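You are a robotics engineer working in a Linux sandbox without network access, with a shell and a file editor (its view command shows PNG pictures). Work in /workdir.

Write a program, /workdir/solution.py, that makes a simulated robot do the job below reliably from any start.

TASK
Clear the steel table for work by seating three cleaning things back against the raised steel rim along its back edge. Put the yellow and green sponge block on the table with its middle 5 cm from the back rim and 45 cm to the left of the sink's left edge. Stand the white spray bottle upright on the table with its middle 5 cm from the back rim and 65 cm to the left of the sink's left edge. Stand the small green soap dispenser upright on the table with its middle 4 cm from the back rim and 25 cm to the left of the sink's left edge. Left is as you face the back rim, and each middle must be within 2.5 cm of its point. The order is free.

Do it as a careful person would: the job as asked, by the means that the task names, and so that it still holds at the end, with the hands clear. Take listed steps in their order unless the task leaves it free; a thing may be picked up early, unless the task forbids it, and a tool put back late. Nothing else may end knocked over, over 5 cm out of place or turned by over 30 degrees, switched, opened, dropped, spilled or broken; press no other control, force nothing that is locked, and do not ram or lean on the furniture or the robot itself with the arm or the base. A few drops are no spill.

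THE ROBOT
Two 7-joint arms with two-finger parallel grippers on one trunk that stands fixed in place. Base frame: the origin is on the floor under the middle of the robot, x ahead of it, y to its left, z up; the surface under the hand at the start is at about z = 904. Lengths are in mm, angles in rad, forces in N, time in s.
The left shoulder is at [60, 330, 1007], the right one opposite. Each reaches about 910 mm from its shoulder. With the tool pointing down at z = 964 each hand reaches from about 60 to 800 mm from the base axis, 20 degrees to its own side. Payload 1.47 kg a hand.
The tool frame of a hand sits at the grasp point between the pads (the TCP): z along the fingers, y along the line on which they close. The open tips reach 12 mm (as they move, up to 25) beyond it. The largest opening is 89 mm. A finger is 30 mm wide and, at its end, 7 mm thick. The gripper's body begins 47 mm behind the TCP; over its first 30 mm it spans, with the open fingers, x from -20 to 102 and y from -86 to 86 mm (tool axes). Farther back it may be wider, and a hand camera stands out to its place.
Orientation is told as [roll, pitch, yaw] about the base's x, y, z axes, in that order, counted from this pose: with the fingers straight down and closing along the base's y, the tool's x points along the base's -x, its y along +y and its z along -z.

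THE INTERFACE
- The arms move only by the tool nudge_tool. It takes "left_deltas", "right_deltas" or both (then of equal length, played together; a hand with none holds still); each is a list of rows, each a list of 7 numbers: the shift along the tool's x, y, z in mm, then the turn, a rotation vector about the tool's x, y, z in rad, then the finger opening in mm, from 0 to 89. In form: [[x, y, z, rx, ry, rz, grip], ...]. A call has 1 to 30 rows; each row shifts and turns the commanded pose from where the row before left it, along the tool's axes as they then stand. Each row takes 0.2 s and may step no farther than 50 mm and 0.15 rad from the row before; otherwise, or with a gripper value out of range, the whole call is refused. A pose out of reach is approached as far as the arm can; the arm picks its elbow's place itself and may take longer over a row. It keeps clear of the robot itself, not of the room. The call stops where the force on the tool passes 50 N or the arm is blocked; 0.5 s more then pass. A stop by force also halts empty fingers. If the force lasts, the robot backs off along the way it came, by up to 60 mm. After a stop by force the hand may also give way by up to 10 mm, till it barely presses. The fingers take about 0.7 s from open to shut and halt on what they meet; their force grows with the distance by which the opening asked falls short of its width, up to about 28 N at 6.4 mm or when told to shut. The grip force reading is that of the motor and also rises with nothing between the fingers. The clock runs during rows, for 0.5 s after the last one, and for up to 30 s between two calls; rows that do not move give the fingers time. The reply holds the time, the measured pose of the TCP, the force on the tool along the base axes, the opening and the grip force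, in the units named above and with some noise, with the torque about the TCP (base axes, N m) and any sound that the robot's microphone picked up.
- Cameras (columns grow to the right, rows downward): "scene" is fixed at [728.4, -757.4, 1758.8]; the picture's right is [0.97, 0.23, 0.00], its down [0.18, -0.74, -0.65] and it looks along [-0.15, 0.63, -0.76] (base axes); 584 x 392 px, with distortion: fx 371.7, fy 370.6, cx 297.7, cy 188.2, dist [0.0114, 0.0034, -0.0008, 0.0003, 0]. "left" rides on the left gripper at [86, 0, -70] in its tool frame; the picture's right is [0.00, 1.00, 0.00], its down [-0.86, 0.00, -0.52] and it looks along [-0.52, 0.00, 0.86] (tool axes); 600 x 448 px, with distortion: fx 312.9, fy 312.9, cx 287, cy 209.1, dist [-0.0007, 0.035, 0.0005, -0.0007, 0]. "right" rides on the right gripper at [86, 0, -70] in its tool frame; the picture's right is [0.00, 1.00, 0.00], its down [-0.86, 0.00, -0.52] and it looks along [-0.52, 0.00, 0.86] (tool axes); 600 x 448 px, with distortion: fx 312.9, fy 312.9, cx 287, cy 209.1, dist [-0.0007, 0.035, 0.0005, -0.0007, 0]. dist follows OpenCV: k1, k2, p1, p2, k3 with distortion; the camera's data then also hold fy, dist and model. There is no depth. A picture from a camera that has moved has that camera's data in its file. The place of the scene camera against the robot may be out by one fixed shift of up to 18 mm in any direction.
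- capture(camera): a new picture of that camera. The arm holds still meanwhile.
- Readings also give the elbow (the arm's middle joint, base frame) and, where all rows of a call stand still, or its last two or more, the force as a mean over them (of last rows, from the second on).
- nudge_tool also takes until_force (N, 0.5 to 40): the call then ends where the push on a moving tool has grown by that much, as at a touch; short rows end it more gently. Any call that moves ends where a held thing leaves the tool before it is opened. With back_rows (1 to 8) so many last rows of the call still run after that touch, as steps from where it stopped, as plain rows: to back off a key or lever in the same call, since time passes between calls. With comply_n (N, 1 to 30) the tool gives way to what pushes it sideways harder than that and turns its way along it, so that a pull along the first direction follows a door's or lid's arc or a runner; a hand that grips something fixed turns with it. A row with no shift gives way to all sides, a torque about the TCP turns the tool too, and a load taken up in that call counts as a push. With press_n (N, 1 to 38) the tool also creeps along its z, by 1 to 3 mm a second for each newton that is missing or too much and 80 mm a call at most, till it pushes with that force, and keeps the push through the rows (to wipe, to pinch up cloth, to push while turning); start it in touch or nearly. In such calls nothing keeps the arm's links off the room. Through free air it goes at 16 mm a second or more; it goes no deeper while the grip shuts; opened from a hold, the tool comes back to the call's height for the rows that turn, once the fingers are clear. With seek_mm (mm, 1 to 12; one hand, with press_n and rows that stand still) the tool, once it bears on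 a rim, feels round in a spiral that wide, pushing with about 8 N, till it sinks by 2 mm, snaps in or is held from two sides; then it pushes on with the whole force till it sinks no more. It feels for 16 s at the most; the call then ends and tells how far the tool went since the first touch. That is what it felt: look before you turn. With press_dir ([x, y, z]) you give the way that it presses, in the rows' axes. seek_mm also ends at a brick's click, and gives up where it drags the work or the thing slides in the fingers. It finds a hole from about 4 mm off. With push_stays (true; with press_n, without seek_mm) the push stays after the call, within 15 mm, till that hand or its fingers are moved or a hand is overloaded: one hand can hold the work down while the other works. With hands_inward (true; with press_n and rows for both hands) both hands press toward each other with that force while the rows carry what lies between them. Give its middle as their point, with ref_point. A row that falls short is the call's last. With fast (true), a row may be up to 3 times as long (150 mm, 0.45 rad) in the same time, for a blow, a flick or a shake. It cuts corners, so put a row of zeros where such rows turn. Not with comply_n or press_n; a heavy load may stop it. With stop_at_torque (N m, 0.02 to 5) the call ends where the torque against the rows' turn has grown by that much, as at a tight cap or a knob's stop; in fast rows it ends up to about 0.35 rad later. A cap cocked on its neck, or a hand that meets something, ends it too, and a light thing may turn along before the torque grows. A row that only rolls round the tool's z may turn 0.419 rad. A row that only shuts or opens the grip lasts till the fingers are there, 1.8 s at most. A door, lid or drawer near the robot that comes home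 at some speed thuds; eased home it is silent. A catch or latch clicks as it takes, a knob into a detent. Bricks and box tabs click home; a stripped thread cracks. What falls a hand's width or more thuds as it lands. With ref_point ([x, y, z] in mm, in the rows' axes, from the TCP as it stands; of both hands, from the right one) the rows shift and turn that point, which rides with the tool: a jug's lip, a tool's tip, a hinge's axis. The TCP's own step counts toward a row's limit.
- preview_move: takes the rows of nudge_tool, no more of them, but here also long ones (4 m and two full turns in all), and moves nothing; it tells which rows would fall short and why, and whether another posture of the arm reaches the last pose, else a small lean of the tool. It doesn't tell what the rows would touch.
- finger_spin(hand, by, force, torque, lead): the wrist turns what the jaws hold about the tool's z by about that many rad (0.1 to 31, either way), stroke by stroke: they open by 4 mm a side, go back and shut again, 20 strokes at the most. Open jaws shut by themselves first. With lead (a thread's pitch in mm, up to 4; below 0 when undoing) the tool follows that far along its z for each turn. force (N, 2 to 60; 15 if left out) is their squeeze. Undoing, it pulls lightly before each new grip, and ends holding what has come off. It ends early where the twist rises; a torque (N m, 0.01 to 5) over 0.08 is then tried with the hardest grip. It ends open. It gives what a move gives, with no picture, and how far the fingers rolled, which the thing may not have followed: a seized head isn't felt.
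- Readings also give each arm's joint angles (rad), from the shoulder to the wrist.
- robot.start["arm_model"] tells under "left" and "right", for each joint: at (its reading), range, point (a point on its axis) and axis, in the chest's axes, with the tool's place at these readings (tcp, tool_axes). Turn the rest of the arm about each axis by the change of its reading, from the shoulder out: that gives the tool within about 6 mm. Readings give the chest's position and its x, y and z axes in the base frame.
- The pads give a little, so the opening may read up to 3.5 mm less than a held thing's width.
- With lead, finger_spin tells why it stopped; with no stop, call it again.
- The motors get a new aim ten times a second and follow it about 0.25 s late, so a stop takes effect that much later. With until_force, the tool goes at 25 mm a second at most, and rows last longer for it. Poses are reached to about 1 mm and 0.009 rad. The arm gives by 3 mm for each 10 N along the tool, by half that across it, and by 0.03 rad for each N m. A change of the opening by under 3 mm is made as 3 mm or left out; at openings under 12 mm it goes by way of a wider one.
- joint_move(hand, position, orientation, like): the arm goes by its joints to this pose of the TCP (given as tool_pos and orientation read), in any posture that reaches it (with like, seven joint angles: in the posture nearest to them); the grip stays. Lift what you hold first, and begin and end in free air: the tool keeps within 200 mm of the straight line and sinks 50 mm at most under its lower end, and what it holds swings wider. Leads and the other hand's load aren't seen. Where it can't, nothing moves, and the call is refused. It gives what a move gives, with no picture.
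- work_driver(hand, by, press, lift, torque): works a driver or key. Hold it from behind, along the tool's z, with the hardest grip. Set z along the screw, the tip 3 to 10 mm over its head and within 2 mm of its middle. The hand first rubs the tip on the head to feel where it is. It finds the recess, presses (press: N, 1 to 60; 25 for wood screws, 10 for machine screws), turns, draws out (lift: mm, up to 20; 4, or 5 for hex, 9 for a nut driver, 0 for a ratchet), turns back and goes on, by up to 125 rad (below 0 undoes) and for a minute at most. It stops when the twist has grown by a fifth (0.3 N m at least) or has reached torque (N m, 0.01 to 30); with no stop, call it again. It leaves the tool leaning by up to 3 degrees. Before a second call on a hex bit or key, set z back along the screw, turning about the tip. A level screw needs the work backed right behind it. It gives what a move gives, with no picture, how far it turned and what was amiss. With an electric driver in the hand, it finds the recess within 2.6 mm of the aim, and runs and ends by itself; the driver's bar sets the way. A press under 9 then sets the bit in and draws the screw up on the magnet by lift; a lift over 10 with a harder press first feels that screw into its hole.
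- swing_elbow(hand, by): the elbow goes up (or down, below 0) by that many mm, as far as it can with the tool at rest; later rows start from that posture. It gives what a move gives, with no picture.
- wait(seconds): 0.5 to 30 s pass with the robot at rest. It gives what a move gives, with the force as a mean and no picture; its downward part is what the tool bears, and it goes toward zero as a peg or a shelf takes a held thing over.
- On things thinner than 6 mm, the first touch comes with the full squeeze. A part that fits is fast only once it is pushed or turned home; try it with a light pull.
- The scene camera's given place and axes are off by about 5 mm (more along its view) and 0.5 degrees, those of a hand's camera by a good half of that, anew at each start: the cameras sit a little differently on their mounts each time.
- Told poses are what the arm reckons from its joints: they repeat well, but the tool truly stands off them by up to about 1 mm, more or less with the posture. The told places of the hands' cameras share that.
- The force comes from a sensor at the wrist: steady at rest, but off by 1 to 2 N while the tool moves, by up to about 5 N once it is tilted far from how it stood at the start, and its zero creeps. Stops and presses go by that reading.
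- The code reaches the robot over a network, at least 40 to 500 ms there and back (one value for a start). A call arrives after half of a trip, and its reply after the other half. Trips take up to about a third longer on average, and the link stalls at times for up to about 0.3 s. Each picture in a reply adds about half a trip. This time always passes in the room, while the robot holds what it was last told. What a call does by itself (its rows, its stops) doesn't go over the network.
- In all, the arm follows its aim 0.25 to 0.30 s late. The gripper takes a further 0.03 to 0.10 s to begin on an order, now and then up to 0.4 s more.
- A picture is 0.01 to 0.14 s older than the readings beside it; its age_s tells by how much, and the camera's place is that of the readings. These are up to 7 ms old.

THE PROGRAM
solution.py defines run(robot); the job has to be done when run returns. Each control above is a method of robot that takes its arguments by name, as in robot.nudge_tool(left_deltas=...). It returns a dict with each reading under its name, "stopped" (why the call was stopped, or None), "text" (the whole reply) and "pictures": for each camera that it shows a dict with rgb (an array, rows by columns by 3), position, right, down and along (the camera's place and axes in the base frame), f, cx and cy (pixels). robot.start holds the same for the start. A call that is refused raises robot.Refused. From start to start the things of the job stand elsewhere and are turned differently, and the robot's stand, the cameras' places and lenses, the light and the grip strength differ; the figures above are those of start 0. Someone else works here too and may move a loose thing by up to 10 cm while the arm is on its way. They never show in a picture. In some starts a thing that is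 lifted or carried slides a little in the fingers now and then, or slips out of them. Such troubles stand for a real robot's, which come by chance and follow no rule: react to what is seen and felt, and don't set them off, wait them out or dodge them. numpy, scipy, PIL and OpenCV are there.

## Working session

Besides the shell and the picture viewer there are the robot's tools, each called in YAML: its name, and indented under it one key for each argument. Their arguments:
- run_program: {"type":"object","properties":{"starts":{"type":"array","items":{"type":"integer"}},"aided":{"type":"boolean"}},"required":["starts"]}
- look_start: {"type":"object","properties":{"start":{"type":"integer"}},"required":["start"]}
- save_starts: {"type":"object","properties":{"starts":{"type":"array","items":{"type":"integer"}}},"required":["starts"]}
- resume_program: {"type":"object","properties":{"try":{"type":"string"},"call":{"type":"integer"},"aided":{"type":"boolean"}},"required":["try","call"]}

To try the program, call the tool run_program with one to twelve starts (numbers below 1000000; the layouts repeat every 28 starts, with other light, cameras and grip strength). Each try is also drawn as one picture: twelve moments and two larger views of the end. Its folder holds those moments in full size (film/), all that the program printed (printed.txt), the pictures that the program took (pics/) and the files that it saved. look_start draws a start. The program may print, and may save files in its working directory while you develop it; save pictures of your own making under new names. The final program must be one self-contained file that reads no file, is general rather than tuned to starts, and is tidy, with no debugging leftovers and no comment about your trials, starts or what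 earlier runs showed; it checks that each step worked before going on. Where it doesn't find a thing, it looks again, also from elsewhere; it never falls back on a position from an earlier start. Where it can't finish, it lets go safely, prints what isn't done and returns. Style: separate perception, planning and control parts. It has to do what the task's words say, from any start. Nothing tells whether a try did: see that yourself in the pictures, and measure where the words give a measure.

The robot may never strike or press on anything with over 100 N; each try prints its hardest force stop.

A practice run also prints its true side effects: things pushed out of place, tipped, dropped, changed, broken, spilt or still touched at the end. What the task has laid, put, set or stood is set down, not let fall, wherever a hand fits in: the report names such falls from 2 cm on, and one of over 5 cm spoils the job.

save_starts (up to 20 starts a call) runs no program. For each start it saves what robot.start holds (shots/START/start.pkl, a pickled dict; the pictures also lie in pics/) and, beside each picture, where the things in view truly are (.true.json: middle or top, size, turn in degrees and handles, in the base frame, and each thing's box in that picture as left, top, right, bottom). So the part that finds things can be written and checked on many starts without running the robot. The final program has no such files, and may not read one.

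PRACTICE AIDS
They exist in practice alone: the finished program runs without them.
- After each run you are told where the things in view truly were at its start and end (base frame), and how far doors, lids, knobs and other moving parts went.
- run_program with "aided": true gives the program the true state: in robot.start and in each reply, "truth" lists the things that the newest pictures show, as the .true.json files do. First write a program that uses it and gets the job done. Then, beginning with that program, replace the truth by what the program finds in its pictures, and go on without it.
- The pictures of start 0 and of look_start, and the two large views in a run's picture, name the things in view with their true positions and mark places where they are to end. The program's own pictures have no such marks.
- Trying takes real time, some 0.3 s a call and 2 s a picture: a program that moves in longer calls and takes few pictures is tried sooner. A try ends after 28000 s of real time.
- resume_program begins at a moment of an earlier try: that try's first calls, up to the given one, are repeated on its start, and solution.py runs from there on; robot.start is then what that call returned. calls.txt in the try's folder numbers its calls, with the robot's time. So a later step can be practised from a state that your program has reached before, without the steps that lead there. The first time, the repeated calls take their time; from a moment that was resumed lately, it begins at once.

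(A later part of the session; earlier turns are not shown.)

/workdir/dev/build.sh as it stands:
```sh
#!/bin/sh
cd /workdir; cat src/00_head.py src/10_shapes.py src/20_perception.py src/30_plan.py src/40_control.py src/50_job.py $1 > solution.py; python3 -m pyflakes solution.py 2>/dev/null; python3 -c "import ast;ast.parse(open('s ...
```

```bash
cd /workdir; cat src/30_plan*
```

```text
# ======================================================================================
# Planning
# ======================================================================================

CAMERA_ON_TOP = np.diag([1.0, -1.0, -1.0])
OPEN = 89.0
HOVER_Z = TABLE_Z + 340          # the hand passes over everything on the table at this height
STAND_OFF = 85.0                 # straight run of the hand up to a thing and away from it
LIFT = {SPRAY: 28.0, SOAP: 26.0, SPONGE: 18.0}     # things are carried low, so that one that slips has not far to go
NECK_AHEAD = 11.0                # a bottle's neck is held this far beyond the TCP
RIM_GAP = 10.0                   # least distance from the rim at which a thing is set down


def tool_frame(way):
    """A waypoint is (x, y, z, heading, lean, tilt); tilt 0 points down, and the camera is on top."""
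    return Frame(way[:3], turn(2, way[3]) @ turn(0, way[4]) @ turn(1, -way[5]) @ CAMERA_ON_TOP)


def waypoint(tool, near=0.0):
    """The waypoint of a tool pose, with its heading within half a turn of `near`."""
    M = tool.R @ CAMERA_ON_TOP
    heading = np.arctan2(-M[0, 1], M[1, 1])
    lean, tilt = np.arcsin(np.clip(M[2, 1], -1, 1)), np.arctan2(M[2, 0], M[2, 2])
    return np.array([*tool.p, near + wrap(heading - near), lean, tilt])


def moved(way, by):
    return np.concatenate([way[:3] + by, way[3:]])


def backed_off(way, distance):
    return moved(way, -distance * tool_frame(way).R[:, 2])


def between(start, end, step, angle_step):
    """Evenly spaced waypoints after `start`, up to `end`."""
    change = end - start
    count = max(1, np.linalg.norm(change[:3]) / step, np.abs(change[3:]).sum() / angle_step)
    count = int(np.ceil(count))
    return [start + change * k / count for k in range(1, count + 1)]


def hand_spheres(tool, opening):
    """Centres and radii of the spheres that fill a hand."""
    hand = np.vstack([PALM_SPHERES, finger_spheres(opening)])
    return tool.outward(hand[:, :3]), hand[:, 3]


class Arm:
    """Kinematics of one arm, and the postures that its controller takes along a tool path."""

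    LIMIT_MARGIN = np.array([0.2, 0.15, 0.2, 0.1, 0.2, 0.15, 0.3])
    HOME_POSTURE = [0.0, -0.8, 0.0, 1.7, 0.0, 1.4, 0.0]
    LOOKOUTS = {     # (x, y, heading, tilt), the angles in degrees
        "left": [(330, 260, -70, 55), (330, 360, 55, 55), (520, 380, -25, 35), (300, 420, 10, 15)],
        "right": [(330, -260, 70, 55), (400, -420, -20, 42), (520, -200, 25, 35), (300, -200, 20, 15)],
    }

    def __init__(self, hand, start):
        model, chest = start["arm_model"][hand], Frame(start["chest position"], np.transpose(start["chest axes"]))
        self.hand, self.limits = hand, np.array(model["range"])
        self._set_axes(chest.outward(model["point"]), np.array(model["axis"]) @ chest.R.T)
        self.tool = chest * Frame(model["tcp"], np.transpose(model["tool_axes"]))
        self.tool, _, _, points, axes = self.forward(-np.array(model["at"]))
        self._set_axes(points, axes)
        self.shoulder = self.points[1]
        wrist = self.tool.inward(self.points[5])
        self.wrist_back, self.wrist_aside = -wrist[2], np.hypot(*wrist[:2])
        self.span = sum(np.linalg.norm(self.points[i] - self.points[3]) for i in (1, 5))
        self.home = np.array([400.0, 0.9 * self.shoulder[1], TABLE_Z + 510, 0, 0, 48 * DEG])
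        self.lookouts = [np.array([x, y, TABLE_Z + 500, heading * DEG, 0, tilt * DEG])
                         for x, y, heading, tilt in self.LOOKOUTS[hand]]

    def _set_axes(self, points, axes):
        self.points, self.axes = points, axes / np.linalg.norm(axes, axis=1)[:, None]
        self.cross = np.array([np.cross(np.eye(3), axis) for axis in self.axes])
        self.cross2 = self.cross @ self.cross

    def forward(self, q):
        """The tool pose, each link's rotation and shift, and each joint's point and axis."""
        turns = np.eye(3) + np.sin(q)[:, None, None] * self.cross + (1 - np.cos(q))[:, None, None] * self.cross2
        R, t, points = np.empty((8, 3, 3)), np.zeros((8, 3)), np.empty((7, 3))
        R[0] = np.eye(3)
        for i in range(7):
            points[i] = R[i] @ self.points[i] + t[i]
            R[i + 1] = R[i] @ turns[i]
            t[i + 1] = points[i] - R[i + 1] @ self.points[i]
        return Frame(t[7], R[7]) * self.tool, R, t, points, np.einsum("nij,nj->ni", R[:7], self.axes)

    def step_to(self, q, target):
        """The posture after the least joint motion to a nearby tool pose; None if there is none."""
        for _ in range(8):
            tool, _, _, points, axes = self.forward(q)
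            E = target.R @ tool.R.T
            error = np.concatenate([(target.p - tool.p) / 1000, (E - E.T)[[2, 0, 1], [1, 2, 0]] / 2])
            if np.abs(error[:3]).max() < 5e-4 and np.abs(error[3:]).max() < 2e-3:
                return q
            lever = (tool.p - points) / 1000
            sweep = axes[:, [1, 2, 0]] * lever[:, [2, 0, 1]] - axes[:, [2, 0, 1]] * lever[:, [1, 2, 0]]
            J = np.hstack([sweep, axes]).T
            q = q + J.T @ np.linalg.solve(J @ J.T + 1e-4 * np.eye(6), error)
        return None

    def follow(self, q, tools):
        """The postures along tool poses; None where the arm stretches, jerks or nears a joint limit."""
        low = np.minimum(self.limits[:, 0] + self.LIMIT_MARGIN, q - 0.02)
        high = np.maximum(self.limits[:, 1] - self.LIMIT_MARGIN, q + 0.02)
        postures = []
        for tool in tools:
            after = self.step_to(q, tool)
            if after is None or np.any(after < low) or np.any(after > high) or np.abs(after - q).max() > 0.6:
                return None
            q = after
            postures.append(q)
        return postures

    def home_posture(self):
        q = np.array(self.HOME_POSTURE)
        for way in between(waypoint(self.forward(q)[0]), self.home, 25, 0.1):
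            q = self.step_to(q, tool_frame(way))
        return q

    def bearing(self, point):
        return np.arctan2(*(point - self.shoulder)[1::-1])

    def spheres(self, q, opening):
        """Centres and radii of the spheres that fill the arm (first) and its hand."""
        tool, R, t, _, _ = self.forward(q)
        link = ARM_SPHERES[:, 0].astype(int)
        arm = np.einsum("nij,nj->ni", R[link], ARM_SPHERES[:, 1:4] + self.shoulder) + t[link]
        centres, radii = hand_spheres(tool, opening)
        return np.vstack([arm, centres]), np.concatenate([ARM_SPHERES[:, 4], radii])

    def strain(self, positions, directions):
        """A cost of tool poses that grows as the arm stretches, folds or reaches backward."""
        to_shoulder = self.shoulder - (positions - self.wrist_back * directions)
        along = np.sum(to_shoulder * directions, axis=-1)
        across = np.sqrt(np.maximum(np.sum(to_shoulder ** 2, axis=-1) - along ** 2, 0))
        wrist = np.hypot(along, across - self.wrist_aside)
        outward = (positions - self.shoulder)[..., :2]
        forward = np.sum(outward * directions[..., :2], axis=-1) / np.linalg.norm(outward, axis=-1)
        cost = (np.maximum(wrist - 560, 0) / 50) ** 2 + (np.maximum(340 - wrist, 0) / 70) ** 2
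        cost = cost + 5 * np.maximum(0.3 - forward, 0) ** 2
        return np.where((wrist > self.span - 7) | (wrist < 170), np.inf, cost)


class World:
    """What stands where: the bench frame, the job's things, litter and the arms' postures."""

    def __init__(self, arms):
        self.arms, self.bench, self.things, self.litter, self.postures = arms, None, {}, [], {}
        self.berth = 12.0        # how far the arm keeps off the job's things

    def with_thing(self, name, pose):
        """A copy in which a thing stands at another pose, or nowhere (None)."""
        other = copy(self)
        other.things = {key: value for key, value in {**self.things, name: pose}.items() if value is not None}
        return other

    def tight(self):
        """A copy in which the arm may come close to the job's things."""
        other = copy(self)
        other.berth = 4.0
        return other

    def miss(self, name):
        """How far a thing's middle is from its goal; infinite if it does not stand as it should."""
        pose = self.things.get(name)
        if pose is None or pose.R[2, 2] < 0.95:
            return np.inf
        return np.linalg.norm(self.bench.inward(pose.outward(SHAPES[name].middle))[:2] - GOALS[name])

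    def obstacles(self, skip=None):
        """Triples (solid, pose, margin)."""
        found = [(STAND, Frame(), 20)]
        if self.bench is not None:
            found += [(TABLE_TOP, self.bench, 1), (BACK_RIM, self.bench, 4), (FITTINGS, self.bench, 15)]
        found += [(SHAPES[name].solid, pose, self.berth) for name, pose in self.things.items() if name != skip]
        return found + [(Solid([post(0, 0, r, 0, h)]), on_table(x, y), 4) for x, y, r, h in self.litter]

    def hits(self, points, radii, skip=None):
        return any(solid.touches(pose.inward(points), radii + margin) for solid, pose, margin in self.obstacles(skip))

    def has_room_to_open(self, way, name):
        """Whether a hand that has set a thing down can open wide and back off."""
        return not any(self.tight().hits(*hand_spheres(tool_frame(backed_off(way, back)), OPEN), name)
                       for back in (0, STAND_OFF))

    def arm_is_clear(self, arm, postures, opening, skip=None):
        """Whether an arm keeps off the room, itself and the other arm; only its hand may near `skip`."""
        spheres = [arm.spheres(q, opening) for q in postures]
        centres, radii = np.array([c for c, _ in spheres]), spheres[0][1]
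        if self.hits(centres.reshape(-1, 3), np.tile(radii, len(postures)), skip):
            return False
        links = len(ARM_SPHERES)
        if skip in self.things:
            points = self.things[skip].inward(centres[:, :links].reshape(-1, 3))
            if SHAPES[skip].solid.touches(points, np.tile(radii[:links], len(postures)) + 10):
                return False
        upper, lower = np.flatnonzero(ARM_SPHERES[:, 0] <= 2), np.arange(links - 6, len(radii))
        gaps = np.linalg.norm(centres[:, upper, None] - centres[:, None, lower], axis=-1)
        if (gaps < radii[upper, None] + radii[lower] + 10).any():
            return False
        other = next(hand for hand in HANDS if hand != arm.hand)
        other_centres, other_radii = self.arms[other].spheres(self.postures[other], OPEN)
        large, other_large = radii > 12, other_radii > 12
        gaps = np.linalg.norm(centres[:, large, None] - other_centres[other_large], axis=-1)
        return not (gaps < radii[large, None] + other_radii[other_large] + 35).any()

    def load_is_clear(self, arm, postures, name, poses):
        """Whether a carried thing keeps off everything but the table's top."""
        hull = SHAPES[name].hull[::2]
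        points = np.array([pose.outward(hull) for pose in poses])
        for solid, pose, margin in self.obstacles(name):
            flat = pose.inward(points.reshape(-1, 3))
            if solid is not TABLE_TOP and solid.touches(flat, np.full(len(flat), 1.5 * margin)):
                return False
        upper = np.flatnonzero(ARM_SPHERES[:, 0] <= 5)
        for q, cloud in zip(postures, points):
            centres, radii = arm.spheres(q, OPEN)
            if (np.linalg.norm(cloud[:, None] - centres[upper], axis=-1) < radii[upper] + 10).any():
                return False
        return True

    def trace(self, arm, q, ways, opening, skip=None, load=None):
        """The posture at the end of a path, or None if it is not safe. `load` is the pose of `skip` in the tool."""
        world = self if load is None else self.with_thing(skip, None)
        for start, end in zip(ways, ways[1:]):
            tools = [tool_frame(way) for way in between(start, end, 22, 0.1)]
            postures = arm.follow(q, tools)
            if postures is None:
                return None
            if not world.arm_is_clear(arm, postures, opening, skip):
                return None
            if load is not None and not world.load_is_clear(arm, postures, skip, [tool * load for tool in tools]):
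                return None
            q = postures[-1]
        return q

    def route(self, arm, q, start, end, opening):
        """A safe way for the empty hand: (waypoints from start to end, last posture), or None."""
        def overhead(way):
            inward = (arm.shoulder - way[:3]) * (1, 1, 0)
            inward /= np.linalg.norm(inward)
            if way[2] > HOVER_Z:
                return [[]]
            return [[moved(way, pull * inward + rise * UP)] for rise, pull in (
                (HOVER_Z - way[2], 0), (HOVER_Z - way[2], 70), (100, 0), (100, 90), (HOVER_Z - way[2], 160),
                (HOVER_Z - way[2] + 60, -60))] + [[]]

        swings = [[]] + [[np.array([arm.shoulder[0] + 480, y, HOVER_Z + 30, end[3], 0, min(end[5], 50 * DEG)])]
                         for y in (0.5 * arm.shoulder[1], arm.shoulder[1])]
        for swing, leave, arrive in product(swings, overhead(start), overhead(end)):
            ways = [start] + leave + swing + arrive + [end]
            last = self.trace(arm, q, ways, opening)
            if last is not None:
                return ways, last
        return None

    def first_route(self, arm, tool):
        """A way home for a hand that points down: up, round about its own axis, and home. None if it is not safe."""
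        for near in (np.pi, -np.pi, 0.0):
            start = waypoint(tool, near)
            high = moved(start, max(TABLE_Z + 325 - start[2], 0) * UP)
            ways = [start, high, high * (1, 1, 1, 0, 0, 0), arm.home]
            if self.trace(arm, self.postures[arm.hand], ways, OPEN) is not None:
                return ways
        return None


# A grasp holds the tool at `seat` in the thing's frame. The hand comes in with `opening` and leaves with
# `release`; once the jaws have shut to `width`, the thing is at `load` in the tool's frame.
Grasp = namedtuple("Grasp", "seat opening width release load cost")


def keeps_off(solid, tool, opening, run=0.0):
    """Whether the hand keeps off a solid on a straight run up to `tool` (in the solid's frame)."""
    spheres = (hand_spheres(tool * Frame(-back * UP), opening) for back in np.arange(0, run + 1, 6.0))
    return not any(solid.touches(centres, radii + 4) for centres, radii in spheres)


def neck_grasps(name, height, tilts):
    """Grasps from the side on a bottle's neck and collar, clear of its trigger or pump."""
    shape, grasps = SHAPES[name], []
    for heading, (tilt, cost) in product(np.arange(-120, 121, 10) * DEG, tilts):
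        seat = tool_frame(backed_off(np.array([0, 0, height, heading, 0, tilt * DEG]), NECK_AHEAD))
        if keeps_off(shape.solid, seat, 66, STAND_OFF) and all(keeps_off(shape.head, seat, g) for g in (31, 43, 55)):
            grasps.append(Grasp(seat, 66.0, 31.0, 56.0, seat.inverse(), cost))
    return grasps


def sponge_grasps():
    """Grasps across the sponge's width; skewed or leaning ones reach farther but cost more."""
    grasps = []
    for side, tilt, back, skew, lean in product((0, np.pi), (10, 25, 38, 48, 56, 62), (0, 16),
                                                (0, -10, 10, -18, 18), (0, -10, 10)):
        if lean and (not back or not skew):
            continue
        way = np.array([0, 0, 0, side, lean * DEG, tilt * DEG])
        tips = [(x, y * (g / 2 + 7), finger_reach(g)) for x in (-15, 15) for y in (-1, 1) for g in (OPEN, 50)]
        way[2] = 4 - tool_frame(way).outward(tips)[:, 2].min()
        way[0] = -np.cos(side) * (back + 8 * np.sin(tilt * DEG))
        held = tool_frame(way)
        seat = Frame(R=turn(2, skew * DEG)) * held
        cost = back / 25 + (skew / 11) ** 2 + 0.5 * abs(lean) + max(tilt - 50, 0) / 12
        grasps.append(Grasp(seat, OPEN, 46.0, 72.0 + 0.94 * abs(skew), held.inverse(), cost))
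    return grasps


GRASPS = {
    SPRAY: neck_grasps(SPRAY, 195, [(80, 0), (70, 0.5), (90, 0.4), (60, 1.5)]),
    SOAP: neck_grasps(SOAP, 127, [(70, 0), (60, 0.4), (78, 0.3), (50, 1.0)]),
    SPONGE: sponge_grasps(),
}


@cache
def tool_axes(name, held):
    """The tool's positions and directions in a thing's frame, for each grasp before or after the jaws shut."""
    tools = [grasp.load.inverse() if held else grasp.seat for grasp in GRASPS[name]]
    return np.array([tool.p for tool in tools]), np.array([tool.R[:, 2] for tool in tools])


def strains(arm, name, pose, held=False):
    """An arm's strain for each grasp of a thing at a pose."""
    positions, directions = tool_axes(name, held)
    return arm.strain(pose.outward(positions), directions @ pose.R.T)


def likeness(directions, direction):
    return np.exp(-np.sum((directions - direction) ** 2, axis=-1) / 0.3 ** 2)


# A move: the arm goes by `reach` to the stand-off of `seat`, takes the thing there,
# follows `carry` and sets it down at `place`, where its pose is `target`.
Move = namedtuple("Move", "name arm grasp reach seat carry place target")


class Planner:
    """Finds the next pick-and-place: arm, grasp, way across the table and place."""

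    def __init__(self, world):
        self.world, self.picks = world, {}

    def goal_pose(self, name, yaw, spare=0.0):
        """The pose at the goal, drawn back as far as the thing needs to clear the rim, and that distance."""
        shape, R = SHAPES[name], turn(2, yaw)
        foot = (shape.hull[shape.hull[:, 2] < RIM_HEIGHT] - shape.middle) @ R.T
        x, y = GOALS[name]
        back = max(x + foot[:, 0].max() + RIM_GAP, spare)
        return self.world.bench * Frame((np.array([x - back, y, 0]) - R @ shape.middle) * (1, 1, 0), R), back

    def goal_targets(self, name):
        """Pairs (cost, pose): near the point and flat against the rim is best."""
        targets = []
        for yaw in np.arange(0, 360, 10) * DEG:
            pose, back = self.goal_pose(name, yaw)
            askew = abs(np.cos(yaw)) * (name != SPONGE)
            if back < 13:
                targets.append(((back / 7) ** 2 + 2 * askew, pose))
            if back < 4:
                targets.append((2 + 2 * askew, self.goal_pose(name, yaw, 8)[0]))
        return targets

    def is_free(self, name, target):
        points = target.outward(SHAPES[name].hull[SHAPES[name].hull[:, 2] > 3])
        return not self.world.hits(points, np.zeros(len(points)), name)

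    def pick(self, name, arm, grasp):
        """(reach, seat, posture at the seat) from the arm's home, or None."""
        world, pose = self.world, self.world.things[name]
        seat = waypoint(pose * grasp.seat, arm.bearing(pose.p))
        before = backed_off(seat, STAND_OFF)
        if any(world.hits(*hand_spheres(tool_frame(way), grasp.opening), name) for way in (seat, before)):
            return None
        found = world.route(arm, world.postures[arm.hand], arm.home, before, grasp.opening)
        q = found and world.trace(arm, found[1], [before, seat], grasp.opening, name)
        return None if q is None else (found[0], seat, q)

    def carries(self, name, seat, place):
        """Ways from seat to place, each with the drop that it must allow: low round things, and last over low things."""
        bench = self.world.bench
        spots = [bench.outward((x, y, 0)) for x in (-110, -220, -330, -440, -550) for y in range(100, 1000, 110)]
        for lift, drop in ((LIFT[name], LIFT[name] - 4), (LIFT[name], 0), (46.0, 0)):
            start, end = moved(seat, lift * UP), moved(place, lift * UP)
            last = moved(end, -45 * bench.R[:, 0])
            yield [start, last, end], drop
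            yield [start, np.r_[start[:3], last[3:]], last, end], drop
            yield [start, np.r_[last[:3], start[3:]], last, end], drop
            lengths = [np.linalg.norm((s - start[:3])[:2]) + np.linalg.norm((s - last[:3])[:2]) for s in spots]
            for index, share in product(np.argsort(lengths)[:14], (0.5, 0.0, 1.0)):
                via = start + share * (last - start)
                via[:2] = spots[index][:2]
                yield [start, via, last, end], drop

    def carry(self, name, arm, q, seat, place, grasp):
        """A safe way for the held thing from seat to place from which the hand can leave, or None."""
        world, hull, away = self.world, SHAPES[name].hull[::3], backed_off(place, STAND_OFF)
        after = world.with_thing(name, tool_frame(place) * grasp.load)

        def passes(ways, drop):
            tools = [tool_frame(way) for a, b in zip(ways, ways[1:]) for way in between(a, b, 25, 0.2)]
            points = np.vstack([(tool * grasp.load).outward(hull) for tool in tools]) - drop * UP
            return not world.hits(points, np.full(len(points), 2.0), name)

        for ways in islice((ways for ways, drop in self.carries(name, seat, place) if passes(ways, drop)), 8):
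            end = world.trace(arm, q, [seat] + ways + [place], grasp.width, name, grasp.load)
            end = None if end is None else after.trace(arm, end, [place, away], grasp.release, name)
            if end is not None and after.route(arm, end, away, arm.home, grasp.release):
                return ways
        return None

    def move(self, name, targets, tries):
        """The cheapest safe move of a thing to one of the targets, or None. What is like a failed try goes last."""
        world, pose, arms = self.world, self.world.things[name], list(self.world.arms.values())
        targets = [(cost, target) for cost, target in targets if self.is_free(name, target)]
        if not targets:
            return None
        own, picking = np.array([grasp.cost for grasp in GRASPS[name]]), tool_axes(name, False)[1]
        placing = np.array([picking @ target.R.T for _, target in targets])
        costs = np.array([[own + strains(arm, name, pose) + strains(arm, name, target, held=True) + cost
                           + 0.4 * pose.angle_to(target) for cost, target in targets] for arm in arms])
        while tries > 0 and np.isfinite(costs.min()):
            side, spot, index = np.unravel_index(costs.argmin(), costs.shape)
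            arm, target, grasp, key = arms[side], targets[spot][1], GRASPS[name][index], (name, side, index)
            costs[side, spot, index], tool = np.inf, target * grasp.load.inverse()
            if world.hits(*hand_spheres(tool, grasp.release), name):
                continue
            tries -= 1
            if key not in self.picks:
                self.picks[key] = self.pick(name, arm, grasp)
            if self.picks[key] is None:
                costs[side] += likeness(picking, picking[index])
                costs[side, :, index] = np.inf
                continue
            reach, seat, q = self.picks[key]
            place = waypoint(tool, arm.bearing(target.p))
            carry = self.carry(name, arm, q, seat, place, grasp)
            if carry is not None:
                return Move(name, arm, grasp, reach, seat, carry, place, target)
            costs[side] += likeness(picking, picking[index]) * (0.3 + likeness(placing, placing[spot, index]))
        return None

    def direct(self, name, tries):
        return self.move(name, self.goal_targets(name), tries)

    def parking_spots(self, name):
        """Free poses on the table, easy to reach from the thing's place and toward its goal; best first, and varied."""
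        world, pose, arms = self.world, self.world.things[name], self.world.arms.values()
        own, goals = np.array([grasp.cost for grasp in GRASPS[name]]), self.goal_targets(name)
        first = {arm: own + strains(arm, name, pose) for arm in arms}
        second = {arm: own + np.min([cost + strains(arm, name, goal, held=True) for cost, goal in goals], axis=0)
                  for arm in arms}
        others, ranked, spots = [other.p for key, other in world.things.items() if key != name], [], []
        for x, y, yaw in product((-200, -290, -380, -470), range(130, 900, 90), np.arange(0, 360, 30) * DEG):
            spot = world.bench * Frame((x, y, 0), turn(2, yaw))
            there = {arm: strains(arm, name, spot) for arm in arms}
            cost = sum(min(np.min(step[arm] + there[arm]) for arm in arms) for step in (first, second))
            if np.isfinite(cost) and all(np.linalg.norm(spot.p - p) > 170 for p in others) and self.is_free(name, spot):
                ranked.append((cost + np.linalg.norm(spot.p - pose.p) / 250 + 0.4 * pose.angle_to(spot), spot))
        for _, spot in sorted(ranked, key=lambda row: row[0]):
            if all(np.linalg.norm(spot.p - other.p) > 130 or spot.angle_to(other) > 1.0 for other in [pose, *spots]):
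                spots.append(spot)
        return spots

    def next_move(self, pending):
        """The move to make now: a thing to its goal, the tallest first, or else to a spot that opens such a move."""
        for tries, name in product((10, 40), pending):
            move = self.direct(name, tries)
            if move:
                return move
        spots = {name: self.parking_spots(name) for name in pending}
        for rank, name in product(range(20), pending):
            move = rank < len(spots[name]) and self.move(name, [(0.0, spots[name][rank])], 8)
            if move and any(Planner(self.world.with_thing(name, move.target)).direct(other, 8) for other in pending):
                return move
        return None


def plan_move(world, pending):
    """The next move or None; only where things stand too close for any other does the arm come nearer to them."""
    return Planner(world).next_move(pending) or Planner(world.tight()).next_move(pending)


def place_below(move, way):
    """Where the tool would set its load down if the move ended at a waypoint."""
    return np.array([*way[:2], move.place[2], way[3], *move.place[4:]])
```

```bash
cd /workdir; cat src/40_control* src/50_job*
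```

```text
# ======================================================================================
# Control
# ======================================================================================

class Trouble(Exception):
    """A step did not go as planned."""


class Stuck(Exception):
    """A hand can't be freed of its load, so it must not move on."""


class Driver:
    """Turns waypoints into robot calls, checks that they were reached and keeps the latest readings."""

    FREE, NEAR, CREEP = 36.0, 8.0, 1.2        # mm per row
    FELL_SHORT = "it fell short"

    def __init__(self, robot):
        self.robot, self.reading = robot, robot.start
        self.heading = dict.fromkeys(HANDS, 0.0)
        self.asked = dict.fromkeys(HANDS, OPEN)
        self.unladen = dict.fromkeys(HANDS, 0.0)
        self.balanced = dict.fromkeys(HANDS, 0.0)

    def tool(self, hand):
        turned = Rotation.from_euler("xyz", self.reading[hand + "_orientation"]).as_matrix()
        return Frame(self.reading[hand + "_tool_pos"], turned @ np.diag([-1.0, 1.0, -1.0]))

    def way(self, hand):
        return waypoint(self.tool(hand), self.heading[hand])

    def posture(self, hand):
        return np.array(self.reading[hand + "_joint angles"])

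    def opening(self, hand):
        return self.reading[hand + "_opening"]

    def squeeze(self, hand):
        return self.reading[hand + "_finger_force"]

    def force(self, hand):
        return np.array(self.reading[hand + "_force"])

    def feel(self, hand):
        """The mean force on a hand at rest."""
        self.call(self.robot.wait, seconds=0.5)
        return self.force(hand)

    def moment(self, hand):
        """The moment on a hand (N mm, tool axes) about the place of a bottle's neck between its fingers."""
        axes = self.tool(hand).R
        return 1000 * np.array(self.reading[hand + "_moment"]) @ axes - np.cross(NECK_AHEAD * UP, self.force(hand) @ axes)

    def tare(self, hand, weight=0.0):
        """Zeroes the wrist sensor, which drifts as the hand turns, while a known weight hangs straight from it."""
        self.unladen[hand] = self.feel(hand)[2] + weight
        self.balanced[hand] = self.moment(hand)

    def weight(self, hand):
        return self.unladen[hand] - self.feel(hand)[2]

    def bears_weight(self, hand):
        return self.weight(hand) > 1.5

    def weight_offset(self, hand):
        """How far the weight on a hand has shifted sideways since the last tare."""
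        weight = self.weight(hand)
        return np.cross(self.tool(hand).R @ (self.moment(hand) - self.balanced[hand]), UP) / max(weight, 1)

    def call(self, control, **arguments):
        """Makes a robot call; tells why it was stopped or refused, if it was."""
        try:
            self.reading = control(**arguments)
        except self.robot.Refused as refusal:
            return f"refused: {refusal}"
        return self.reading["stopped"]

    def send(self, hand, rows, **options):
        return self.call(self.robot.nudge_tool, **{hand + "_deltas": np.array(rows, float).tolist()}, **options)

    def slide(self, hand, end, step, **options):
        """Moves straight to a waypoint, easing in and out; tells why it stopped early, if it did."""
        start = self.way(hand)
        if np.linalg.norm(end[:3] - start[:3]) < 2 and np.abs(end[3:] - start[3:]).max() < 0.02:
            return None
        count = len(between(start, end, step, min(0.13, 0.007 * step + 0.01)))
        pace = np.concatenate([[0.3, 0.7], np.ones(count - 2), [0.7, 0.3]]) if count > 3 else np.ones(count)
        ways = start + np.outer(np.cumsum(pace) / pace.sum(), end - start)
        for chunk in np.array_split(ways, -(-len(ways) // 30)):
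            rows, last = [], self.tool(hand)
            for tool in map(tool_frame, chunk):
                change = last.inverse() * tool
                rows.append([*change.p, *Rotation.from_matrix(change.R).as_rotvec(), self.asked[hand]])
                last = tool
            stopped = self.send(hand, rows, **options)
            self.heading[hand] = chunk[len(chunk) // 2 if stopped else -1][3]
            if stopped:
                return stopped
            tool = self.tool(hand)
            if np.linalg.norm(tool.p - last.p) > 9 or tool.angle_to(last) > 0.08:
                return self.FELL_SHORT
        return None

    def follow(self, hand, way, step, **options):
        """A slide that has to get there."""
        stopped = self.slide(hand, way, step, **options)
        if stopped:
            raise Trouble(f"{hand} arm: {stopped}")

    def grip(self, hand, opening, rows=1):
        """Brings the fingers to an opening, evenly over so many rows."""
        openings = np.linspace(self.opening(hand), opening, rows + 1)[1:]
        self.asked[hand] = opening
        self.send(hand, [[0] * 6 + [np.clip(g, 0, OPEN)] for g in [*openings, opening, opening]])

    def lower(self, hand, floor, touch):
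        """Creeps down until the force has grown by `touch`, to the height `floor` at most."""
        end, before = self.way(hand), self.force(hand)[2]
        end[2] = floor
        for _ in range(4):
            stopped = self.slide(hand, end, self.CREEP, until_force=touch)
            if not stopped or self.force(hand)[2] - before > 0.5 * touch:
                return

    def give_way(self, hand, free, floor):
        """Steps aside until the sideways force is `free` again, and down to `floor` at most while it bears weight."""
        for _ in range(5):
            sink, here = self.bears_weight(hand), self.way(hand)
            push = (self.force(hand) - free) * (1, 1, 0)
            step = 6 * push / np.linalg.norm(push) if np.linalg.norm(push) > 0.8 else np.zeros(3)
            step[2] = -sink * np.clip(here[2] - floor, 0, 6)
            if np.linalg.norm(step) < 2:
                return
            self.slide(hand, moved(here, step), 2 * self.CREEP, until_force=5)

    def take_posture(self, hand, way, posture):
        tool = tool_frame(way)
        orientation = Rotation.from_matrix(tool.R @ np.diag([-1.0, 1.0, -1.0])).as_euler("xyz")
        stopped = self.call(self.robot.joint_move, hand=hand, position=tool.p.tolist(),
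                            orientation=orientation.tolist(), like=posture.tolist())
        if stopped:
            raise Trouble(f"{hand} arm: {stopped}")
        self.heading[hand] = way[3]



# ======================================================================================
# The job
# ======================================================================================

TOLERANCE = 25.0     # what the task allows
AIM = 18.0           # a thing that is measured to be farther off than this is moved again
ATTEMPTS = 16        # moves in all
HITCHES = 14         # stops and new grips in one move
SLACK = 9.0          # how far a thing may slide down in the fingers before it is gripped afresh
SPRAY_HANGS = 6.2    # N; with more than this on the hand, the spray bottle is clear of the table
SPRAY_SWING = 1.55   # how much farther than its weight its foot swings out from under its neck

# The jaws shut to `shut`, then read within `held`, and are just off the thing at `loose`.
# A change of `touch` in the force means that the table bears the thing, or that it has met something.
# Open fingers on which it is caught may go down by `sink` to get out from under it. Its `weight` is in N.
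Handling = namedtuple("Handling", "shut held loose touch sink weight")
HANDLING = {
    SPRAY: Handling(shut=0, held=(26, 41), loose=42, touch=5.0, sink=20, weight=7.9),
    SOAP: Handling(shut=0, held=(26, 38), loose=39, touch=2.6, sink=6, weight=2.7),
    SPONGE: Handling(shut=44, held=(42, 52), loose=72, touch=3.0, sink=0, weight=0.2),
}


def gap(name, pose, other):
    """The distance and the turn between two poses of a standing thing."""
    ends = 2 if name == SPONGE else 1
    return np.linalg.norm(pose.p - other.p), abs(wrap(ends * (pose.yaw - other.yaw))) / ends


class Job:
    """Looks, plans and moves one thing at a time until all three are seen at their places."""

    def __init__(self, robot):
        self.driver = Driver(robot)
        self.eyes = Eyes(robot, {hand: self.driver.tool(hand) for hand in HANDS})
        self.world = World({hand: Arm(hand, robot.start) for hand in HANDS})

    def run(self):
        for arm in self.world.arms.values():
            self.unfold(arm)
            self.eyes.calibrate(arm.hand)
        self.survey()
        idle = 0
        for _ in range(ATTEMPTS):
            pending = [name for name in SHAPES if self.world.miss(name) > AIM]
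            if not pending or idle > 1:
                break
            move = plan_move(self.now(), [name for name in pending if name in self.world.things])
            idle = 0 if move else idle + 1
            if move:
                self.make(move)
            self.survey()

    def report(self):
        for name in SHAPES:
            if name not in self.world.things:
                print(f"Not done: the {name} was not found standing on the table.")
            elif self.world.miss(name) > TOLERANCE:
                print(f"Not done: the {name} is {self.world.miss(name):.0f} mm from its place.")

    def now(self):
        """The world with the arms as they stand."""
        self.world.postures = {hand: self.driver.posture(hand) for hand in HANDS}
        return self.world

    # ---- the empty hand

    def unfold(self, arm):
        """Brings an arm from its start to its home."""
        driver, hand = self.driver, arm.hand
        ways = self.now().first_route(arm, driver.tool(hand))
        if ways:
            driver.heading[hand] = ways[0][3]
        self.go_home(arm, ways)

    def withdraw(self, arm):
        """Brings an arm home from wherever it is."""
        driver, hand, world = self.driver, arm.hand, self.now()
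        trip = (arm, driver.posture(hand), driver.way(hand), arm.home, driver.asked[hand])
        found = world.route(*trip) or world.tight().route(*trip)
        self.go_home(arm, found and found[0])

    def go_home(self, arm, ways):
        """Follows a way home; without one, or if it is blocked, the hand feels its way up first."""
        driver, hand = self.driver, arm.hand
        if not ways or any(driver.slide(hand, way, driver.FREE) for way in ways[1:]):
            here = driver.way(hand)
            driver.slide(hand, moved(here, max(HOVER_Z + 60 - here[2], 10) * UP), driver.NEAR, until_force=8)
        if driver.asked[hand] != OPEN:
            driver.grip(hand, OPEN)
        driver.take_posture(hand, arm.home, arm.home_posture())

    # ---- looking

    def views_from(self, arm, lookout):
        """The view from a lookout, if the arm can go there safely."""
        driver, hand = self.driver, arm.hand
        if self.now().trace(arm, driver.posture(hand), [arm.home, lookout], OPEN) is None:
            return []
        driver.slide(hand, lookout, driver.FREE)
        view = self.eyes.view(hand)
        self.go_home(arm, [lookout, arm.home])
        return [view]

    def survey(self):
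        """Looks from more and more places until the known poses are borne out or all things are found anew."""
        arms, views = self.world.arms.values(), [self.eyes.view(hand) for hand in HANDS]
        for count, lookouts in enumerate(zip(*(arm.lookouts for arm in arms)), 1):
            if self.bears_out(views):
                return
            for arm, lookout in zip(arms, lookouts):
                views += self.views_from(arm, lookout)
            if count > 1 and self.take_stock(views):
                return

    def bears_out(self, views):
        world = self.world
        return len(world.things) == len(SHAPES) and all(
            self.agrees(name, track(name, views, world.things, world.bench)) for name in SHAPES)

    def agrees(self, name, pose):
        known = self.world.things.get(name)
        return pose is not None and known is not None and np.all(np.less(gap(name, pose, known), (7, 10 * DEG)))

    def take_stock(self, views):
        """Finds the bench and what stands on it; tells whether all three things are there."""
        world = self.world
        world.bench = world.bench or find_bench(views)
        if world.bench is not None:
            world.things, world.litter = find_things(views, world.bench), find_litter(views, world.bench)
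        return len(world.things) == len(SHAPES)

    def watch(self, view, names):
        """The poses at which a view shows things; it is trouble if one of them has been moved."""
        world = self.world
        poses = {name: track(name, [view], world.things, world.bench) for name in names}
        for name, pose in poses.items():
            if pose is not None and has_moved(name, view, world.things, pose):
                world.things[name] = pose
                raise Trouble(f"the {name} has been moved")
        return poses

    # ---- one move

    def make(self, move):
        """Tries a move; whatever comes of it, the arm ends at home with nothing in its hand."""
        try:
            move = self.approach(move)
            self.close_in(move)
            self.carry(move)
        except Trouble as trouble:
            print(f"Starting over with the {move.name}: {trouble}.")
        self.withdraw(move.arm)

    def approach(self, move):
        """Brings the open hand in front of the thing, looking on the way; gives the move aimed anew from there."""
        driver, hand, name = self.driver, move.arm.hand, move.name
        driver.asked[hand] = move.grasp.opening
        for start, end in zip(move.reach, move.reach[1:]):
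            low = end[2] < HOVER_Z
            for way in between(start, end, 100 if low else np.inf, np.inf):
                driver.follow(hand, way, driver.FREE, **({"until_force": 15} if low else {}))
                seen = self.watch(self.eyes.view(hand), self.world.things)[name]
        if seen is None:
            raise Trouble("it is not where it was")
        known, self.world.things[name] = self.world.things[name], seen
        if np.any(np.greater(gap(name, seen, known), (12, 14 * DEG))):
            raise Trouble("it does not stand as was thought")
        return move._replace(seat=moved(move.seat, seen.p - known.p),
                             carry=[moved(move.carry[0], seen.p - known.p), *move.carry[1:]])

    def close_in(self, move):
        """Brings the fingers round the thing; in trouble they back out again."""
        driver, hand = self.driver, move.arm.hand
        try:
            for back in (40, 0):
                driver.follow(hand, backed_off(move.seat, back), driver.NEAR, until_force=10)
                self.watch(self.eyes.view(hand, 2), [move.name])
        except Trouble:
            driver.slide(hand, backed_off(move.seat, STAND_OFF), driver.NEAR)
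            raise

    def carry(self, move):
        """Takes the thing to its place in short legs; whenever it has slipped, it is set down and gripped afresh."""
        hold = Hold(move.name, move.grasp.load)
        legs = [way for start, end in zip(move.carry, move.carry[1:]) for way in between(start, end, 80, 0.7)]
        try:
            self.lift(move, hold, move.seat)
            for _ in range(len(legs) + HITCHES):
                if not self.sits_well(move, hold):
                    self.lift(move, hold, self.seat_anew(move))
                    legs = legs or move.carry[-1:]
                elif not legs:
                    return
                elif self.advance(move, legs[0]):
                    legs = legs[1:]
            raise Trouble("it keeps slipping or sticking")
        finally:
            self.let_go(move, hold)

    def holds(self, move):
        low, high = HANDLING[move.name].held
        return low < self.driver.opening(move.arm.hand) < high and self.driver.squeeze(move.arm.hand) > 2.5

    def lift(self, move, hold, seat):
        """Grips the thing between the fingers and raises it to the height at which it is carried."""
        driver, hand = self.driver, move.arm.hand
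        driver.tare(hand)
        driver.grip(hand, HANDLING[move.name].shut, 3)
        if not self.holds(move):
            raise Trouble("the fingers missed it")
        hold.begin(self.eyes.view(hand, 2), driver.tool(hand))
        driver.follow(hand, moved(seat, (move.carry[-1][2] - move.place[2]) * UP), driver.NEAR)

    def sits_well(self, move, hold):
        """Feels and looks whether the thing hangs as it should, and whether the others have kept their places."""
        hand, name, world = move.arm.hand, move.name, self.world
        if not self.holds(move):
            raise Trouble("it slipped out of the fingers")
        view, tool = self.eyes.view(hand, 2), self.driver.tool(hand)
        hold.update(view, tool)
        world.things[name] = hold.pose(tool)
        self.watch(view, [other for other in world.things if other != name])
        askew = name == SPRAY and (self.driver.weight(hand) < SPRAY_HANGS or self.swing(hand).any())
        if askew or hold.drop(tool) > SLACK:
            return False
        self.driver.tare(hand, HANDLING[name].weight)
        return True

    def swing(self, hand):
        """How far the hanging spray bottle's foot has swung out, as it does when its head comes down on a finger."""
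        swing = SPRAY_SWING * self.driver.weight_offset(hand)
        length = np.linalg.norm(swing)
        return swing * min(1, 70 / length) if length > 22 else np.zeros(3)

    def advance(self, move, way):
        """Carries the thing toward a waypoint until the force changes; tells whether it got there."""
        driver, hand, touch = self.driver, move.arm.hand, HANDLING[move.name].touch
        start, before = driver.way(hand), driver.force(hand)
        stopped = driver.slide(hand, way, driver.NEAR, until_force=touch)
        if stopped == driver.FELL_SHORT:
            raise Trouble("the arm can't take it any farther")
        if stopped and np.hypot(*(driver.force(hand) - before)[:2]) > touch + 2:
            driver.slide(hand, start, driver.NEAR)
            raise Trouble("it has met something")
        return not stopped

    def feel_for_foot(self, move):
        """The swing of the spray bottle's foot; if it rests on the table, it is raised clear to feel that."""
        driver, hand = self.driver, move.arm.hand
        weight = driver.weight(hand)
        if weight < SPRAY_HANGS and (weight > 1.5 or self.holds(move)):
            driver.slide(hand, moved(driver.way(hand), 15 * UP), driver.NEAR)
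            weight = driver.weight(hand)
        return self.swing(hand) if weight >= SPRAY_HANGS else np.zeros(3)

    def set_down(self, move, sink=0.0):
        """Lowers the thing until the table bears it, eases the jaws off and follows it as it settles on its foot."""
        driver, hand, handling = self.driver, move.arm.hand, HANDLING[move.name]
        swing = self.feel_for_foot(move) if move.name == SPRAY else np.zeros(3)
        place, free = place_below(move, driver.way(hand)), driver.feel(hand)
        driver.lower(hand, place[2] - 10, handling.touch)
        driver.grip(hand, max(handling.loose, driver.asked[hand]), 3)
        driver.slide(hand, moved(place, swing - sink * UP), 2 * driver.CREEP, until_force=8)
        driver.grip(hand, move.grasp.release, 3)
        driver.give_way(hand, free, place[2] - handling.sink)

    def find_released(self, move, view, way):
        """Where a view shows a thing standing that was let go at a waypoint; None if it is not there."""
        world, pose = self.world, tool_frame(way) * move.grasp.load
        expected = world.things[move.name] = on_table(*pose.p[:2], pose.yaw)
        seen = track(move.name, [view], world.things, world.bench)
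        if seen is None or np.linalg.norm(seen.p - expected.p) > 35:
            return None
        world.things[move.name] = seen
        return moved(way, seen.p - expected.p)

    def seat_anew(self, move):
        """Sets the thing down and brings the opened fingers to their seat on it, wherever it has come to stand."""
        driver, hand = self.driver, move.arm.hand
        self.set_down(move)
        seat = self.find_released(move, self.eyes.view(hand, 2), place_below(move, driver.way(hand)))
        if seat is None:
            raise Trouble("it does not stand where it was set down")
        driver.follow(hand, seat, driver.NEAR, until_force=8)
        return seat

    def let_go(self, move, hold):
        """Sets the thing down if it is still on the hand, and backs the hand off it until it stays behind."""
        driver, hand = self.driver, move.arm.hand
        if self.holds(move) or driver.bears_weight(hand):
            self.set_down(move)
        for again in range(4):
            here = driver.way(hand)
            wide = move.name == SPONGE and (again or self.world.has_room_to_open(here, SPONGE))
            driver.grip(hand, OPEN if wide else move.grasp.release, 5)
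            driver.slide(hand, backed_off(here, STAND_OFF), driver.NEAR, until_force=10)
            view = self.eyes.view(hand, 2)
            stands = self.find_released(move, view, place_below(move, here)) is not None
            if stands or not (driver.bears_weight(hand) or hold.update(view, driver.tool(hand))):
                return
            raised = moved(driver.way(hand), 12 * UP)
            for way in (raised, np.r_[here[:2], raised[2:]]):
                driver.slide(hand, way, driver.NEAR, until_force=8)
            self.set_down(move, HANDLING[move.name].sink)
        raise Stuck(f"the {move.name} stands on the table but is caught on the {hand} hand")


def run(robot):
    job = Job(robot)
    try:
        job.run()
    except (Trouble, Stuck) as trouble:
        print(f"Giving up: {trouble}.")
    job.report()
```

```bash
cd /workdir; cat dev/rec.py; cat dev/ev.py; cat dev/lg.sh
```

```text
import pickle,time,builtins
LOG=open('log.txt','w')
def log(*a): builtins.print(*a,file=LOG,flush=True)
def print(*a): builtins.print(*a); log('PRINT',*a)
np.set_printoptions(precision=1,suppress=True,linewidth=200)
def true_pose(n,t):
    c=np.array(t['centre'],float)
    if n==SPONGE:
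        k=np.array(t['corners']); e=max([k[1]-k[0],k[2]-k[1]],key=np.linalg.norm); yaw=np.arctan2(e[1],e[0])
    else: yaw=np.radians(t['yaw']+180)
    f=on_table(c[0],c[1],yaw); return f.shifted(-(f.R@SHAPES[n].middle)*(1,1,0))
class Rec:
    def __init__(s,robot): s.r=robot; s.start=robot.start; s.Refused=robot.Refused; s.truth={}; s.note(robot.start); s.shots=[]; s.last=robot.start
    def note(s,r):
        for t in r.get('truth',[]):
            o=s.truth.get(t['name'])
            if o and not t['name'].startswith(s.watch or '#') and 'centre' in t and np.linalg.norm(np.subtract(t['centre'],o['centre']))>3: log('TRUTH CHANGE',t['name'],o['centre'],t['centre'],o.get('yaw'),t.get('yaw'),t.get('tilt'))
            s.truth[t['name']]=t
    def __getattr__(s,n):
        f=getattr(s.r,n)
        def g(**k):
            try: r=f(**k)
            except s.Refused as e: log('REFUSED',n,e); raise
            s.note(r)
            if n=='capture': s.shots.append(dict(cam=k['camera'],pic=r['pictures'][k['camera']],truth=dict(s.truth),reading={a:b for a,b in s.last.items() if a not in('pictures','truth','text')},tag=s.tag,watch=s.watch)); log('      shot',len(s.shots)-1,k['camera'],s.tag)
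            elif 'clock' in r:
                s.last=r; h=s.h=s.h if n=='wait' else 'left' if 'left_deltas' in k or k.get('hand')=='left' else 'right'
                extra=[l[:90] for l in r['text'].split('\n') if not l.startswith(('left','right','clock','chest'))]
                log('   ',r['clock'],h[0],r[h+'_tool_pos'],'F',r[h+'_force'],'M',r[h+'_moment'],'g',r[h+'_opening'],r[h+'_finger_force'],s.show(),*extra)
            return r
        return g
    tag=''; watch=None; h='left'
    def show(s):
        t=s.truth.get(s.watch)
        return '' if t is None else (t['centre'],t.get('yaw'),t.get('tilt'))
REC=None
def tagged(cls,name):
    f=getattr(cls,name)
    def g(self,*a):
        old=REC.tag; REC.tag={'close_in':'take'}.get(name,name)
        if name=='make':
            m=a[0]; REC.watch=m.name; log('MOVE',m.name,m.arm.hand,'seat',m.seat[:3],np.degrees(m.seat[3:]),'place',m.place[:3],np.degrees(m.place[3:]),'miss %.0f'%self.world.with_thing(m.name,m.target).miss(m.name))
        t0=time.process_time()
        try: return f(self,*a)
        finally:
            REC.tag=old
            if name=='make': REC.watch=None
            if name in('survey','let_go','seat_anew'): log(name.upper(),'cpu %.0f'%(time.process_time()-t0),state(self.world))
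    setattr(cls,name,g)
def err(n,p):
    if p is None: return 'None'
    if n not in REC.truth: return '%s'%p.p[:2]
    P=true_pose(n,REC.truth[n]); k=1+(n==SPONGE); return '%s %.0f'%((p.p-P.p)[:2],wrap((p.yaw-P.yaw)*k)/k/DEG)
def state(w):
    T=REC.truth.get('steel table top'); out=''
    if w.bench is not None: out+='bench %s %.1f'%(w.bench.p[:2]-(np.add(T['top'][:2],(340,-470)) if T else 0),w.bench.yaw/DEG)
    for n in SHAPES: out+=' | %s %s miss %.0f'%(n[:3],err(n,w.things.get(n)),w.miss(n))
    return out+' litter %s'%np.array(w.litter).round().tolist()
for _n in ('survey','make','approach','close_in','carry','let_go','seat_anew','withdraw','unfold'): tagged(Job,_n)
_sd=Job.set_down
def sd(self,*a):
    log('SET_DOWN'); return _sd(self,*a)
Job.set_down=sd
_track=track
def track(name,views,things,bench):
    p=_track(name,views,things,bench)
    if p is not None or name==REC.watch or REC.tag=='survey': log('        track',name[:3],err(name,p))
    return p
_find_slip=find_slip
def find_slip(name,view,tool,load,last):
    s=_find_slip(name,view,tool,load,last); t=REC.truth.get(name)
    log('        slip',None if s is None else s/(1,1,DEG,DEG,DEG),'true rel',t and tool.inward(t['centre']),t and t.get('tilt')); return s
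_run=run
def run(robot):
    global REC
    REC=Rec(robot)
    try: _run(REC)
    finally: pickle.dump((robot.start,REC.shots),open('shots.pkl','wb'))

_gw=Driver.give_way
def gw(self,hand,free,floor):
    log('   give_way',self.force(hand)-free); _gw(self,hand,free,floor)
Driver.give_way=gw

_fs=Driver.weight_offset
def fs(self,hand):
    r=_fs(self,hand); log('   SWING',SPRAY_SWING*r); return r
Driver.weight_offset=fs
import sys,glob,re,pickle,numpy as np
for d in sorted(glob.glob(sys.argv[1])):
    L=open(d+'/log.txt').read().split('\n')
    st,shots=pickle.load(open(d+'/shots.pkl','rb'))
    T=shots[-1]['truth']; out=d.split('/')[-1]
    if 'steel table top' in T:
        t=np.array(T['steel table top']['top'][:2])
        for n,g in (('spray bottle',(290,180)),('soap dispenser',(300,-220)),('sponge',(290,-20))):
            out+=' %s %.0f'%(n[:3],np.linalg.norm(T[n]['centre'][:2]-t-g))
    out+=' push %s'%[round(float(np.hypot(*map(float,l.split('[')[1].strip(' ]').split()[:2]))),1) for l in L if 'give_way' in l]+' moves %d'%sum(l.startswith('MOVE') for l in L)+' reseat %d'%sum(l.startswith('SEAT_ANEW') for l in L)
    cur=None; rel=[]; mx=0
    for l in L+['MOVE']:
        if l.startswith('MOVE'):
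            if len(rel)>1:
                r=np.array(rel); dv=np.linalg.norm(r-r[0],axis=1).max()
                if dv>4.5 and 'spo' not in cur or dv>8: out+=' [slide %s %.0f]'%(cur,dv)
            cur=l[5:8]; rel=[]
        m=re.search(r'true rel \[(.*)\] (\S+)',l)
        if m:
            v=[float(x) for x in m.group(1).split()]
            if v[2]<80: rel.append(v)
        m=re.search(r'\], -?[\d.]+, (\d+)\)',l)
        if m: mx=max(mx,int(m.group(1)))
    out+=' maxtilt %d'%mx
    print(out)
    for l in L:
        if l.startswith(('PRINT','REFUSED')): print('     ',l[:160])
#!/bin/sh
# compact log: dev/lg.sh run [from to]
sed 's/stopped in row.*/STOP/; s/ M \[[^]]*\]//' /workdir/runs/$1/log.txt | grep -v "track\|shot" | awk '{k=$3 $4 $5 $NF; if(k!=l||$2!="l"&&$2!="r")print; l=k}' | cut -c1-140 | sed -n "${2:-1},${3:-200}p"
```

```bash
cd /workdir; dev/build.sh dev/rec.py
```

```text
1647 solution.py
```

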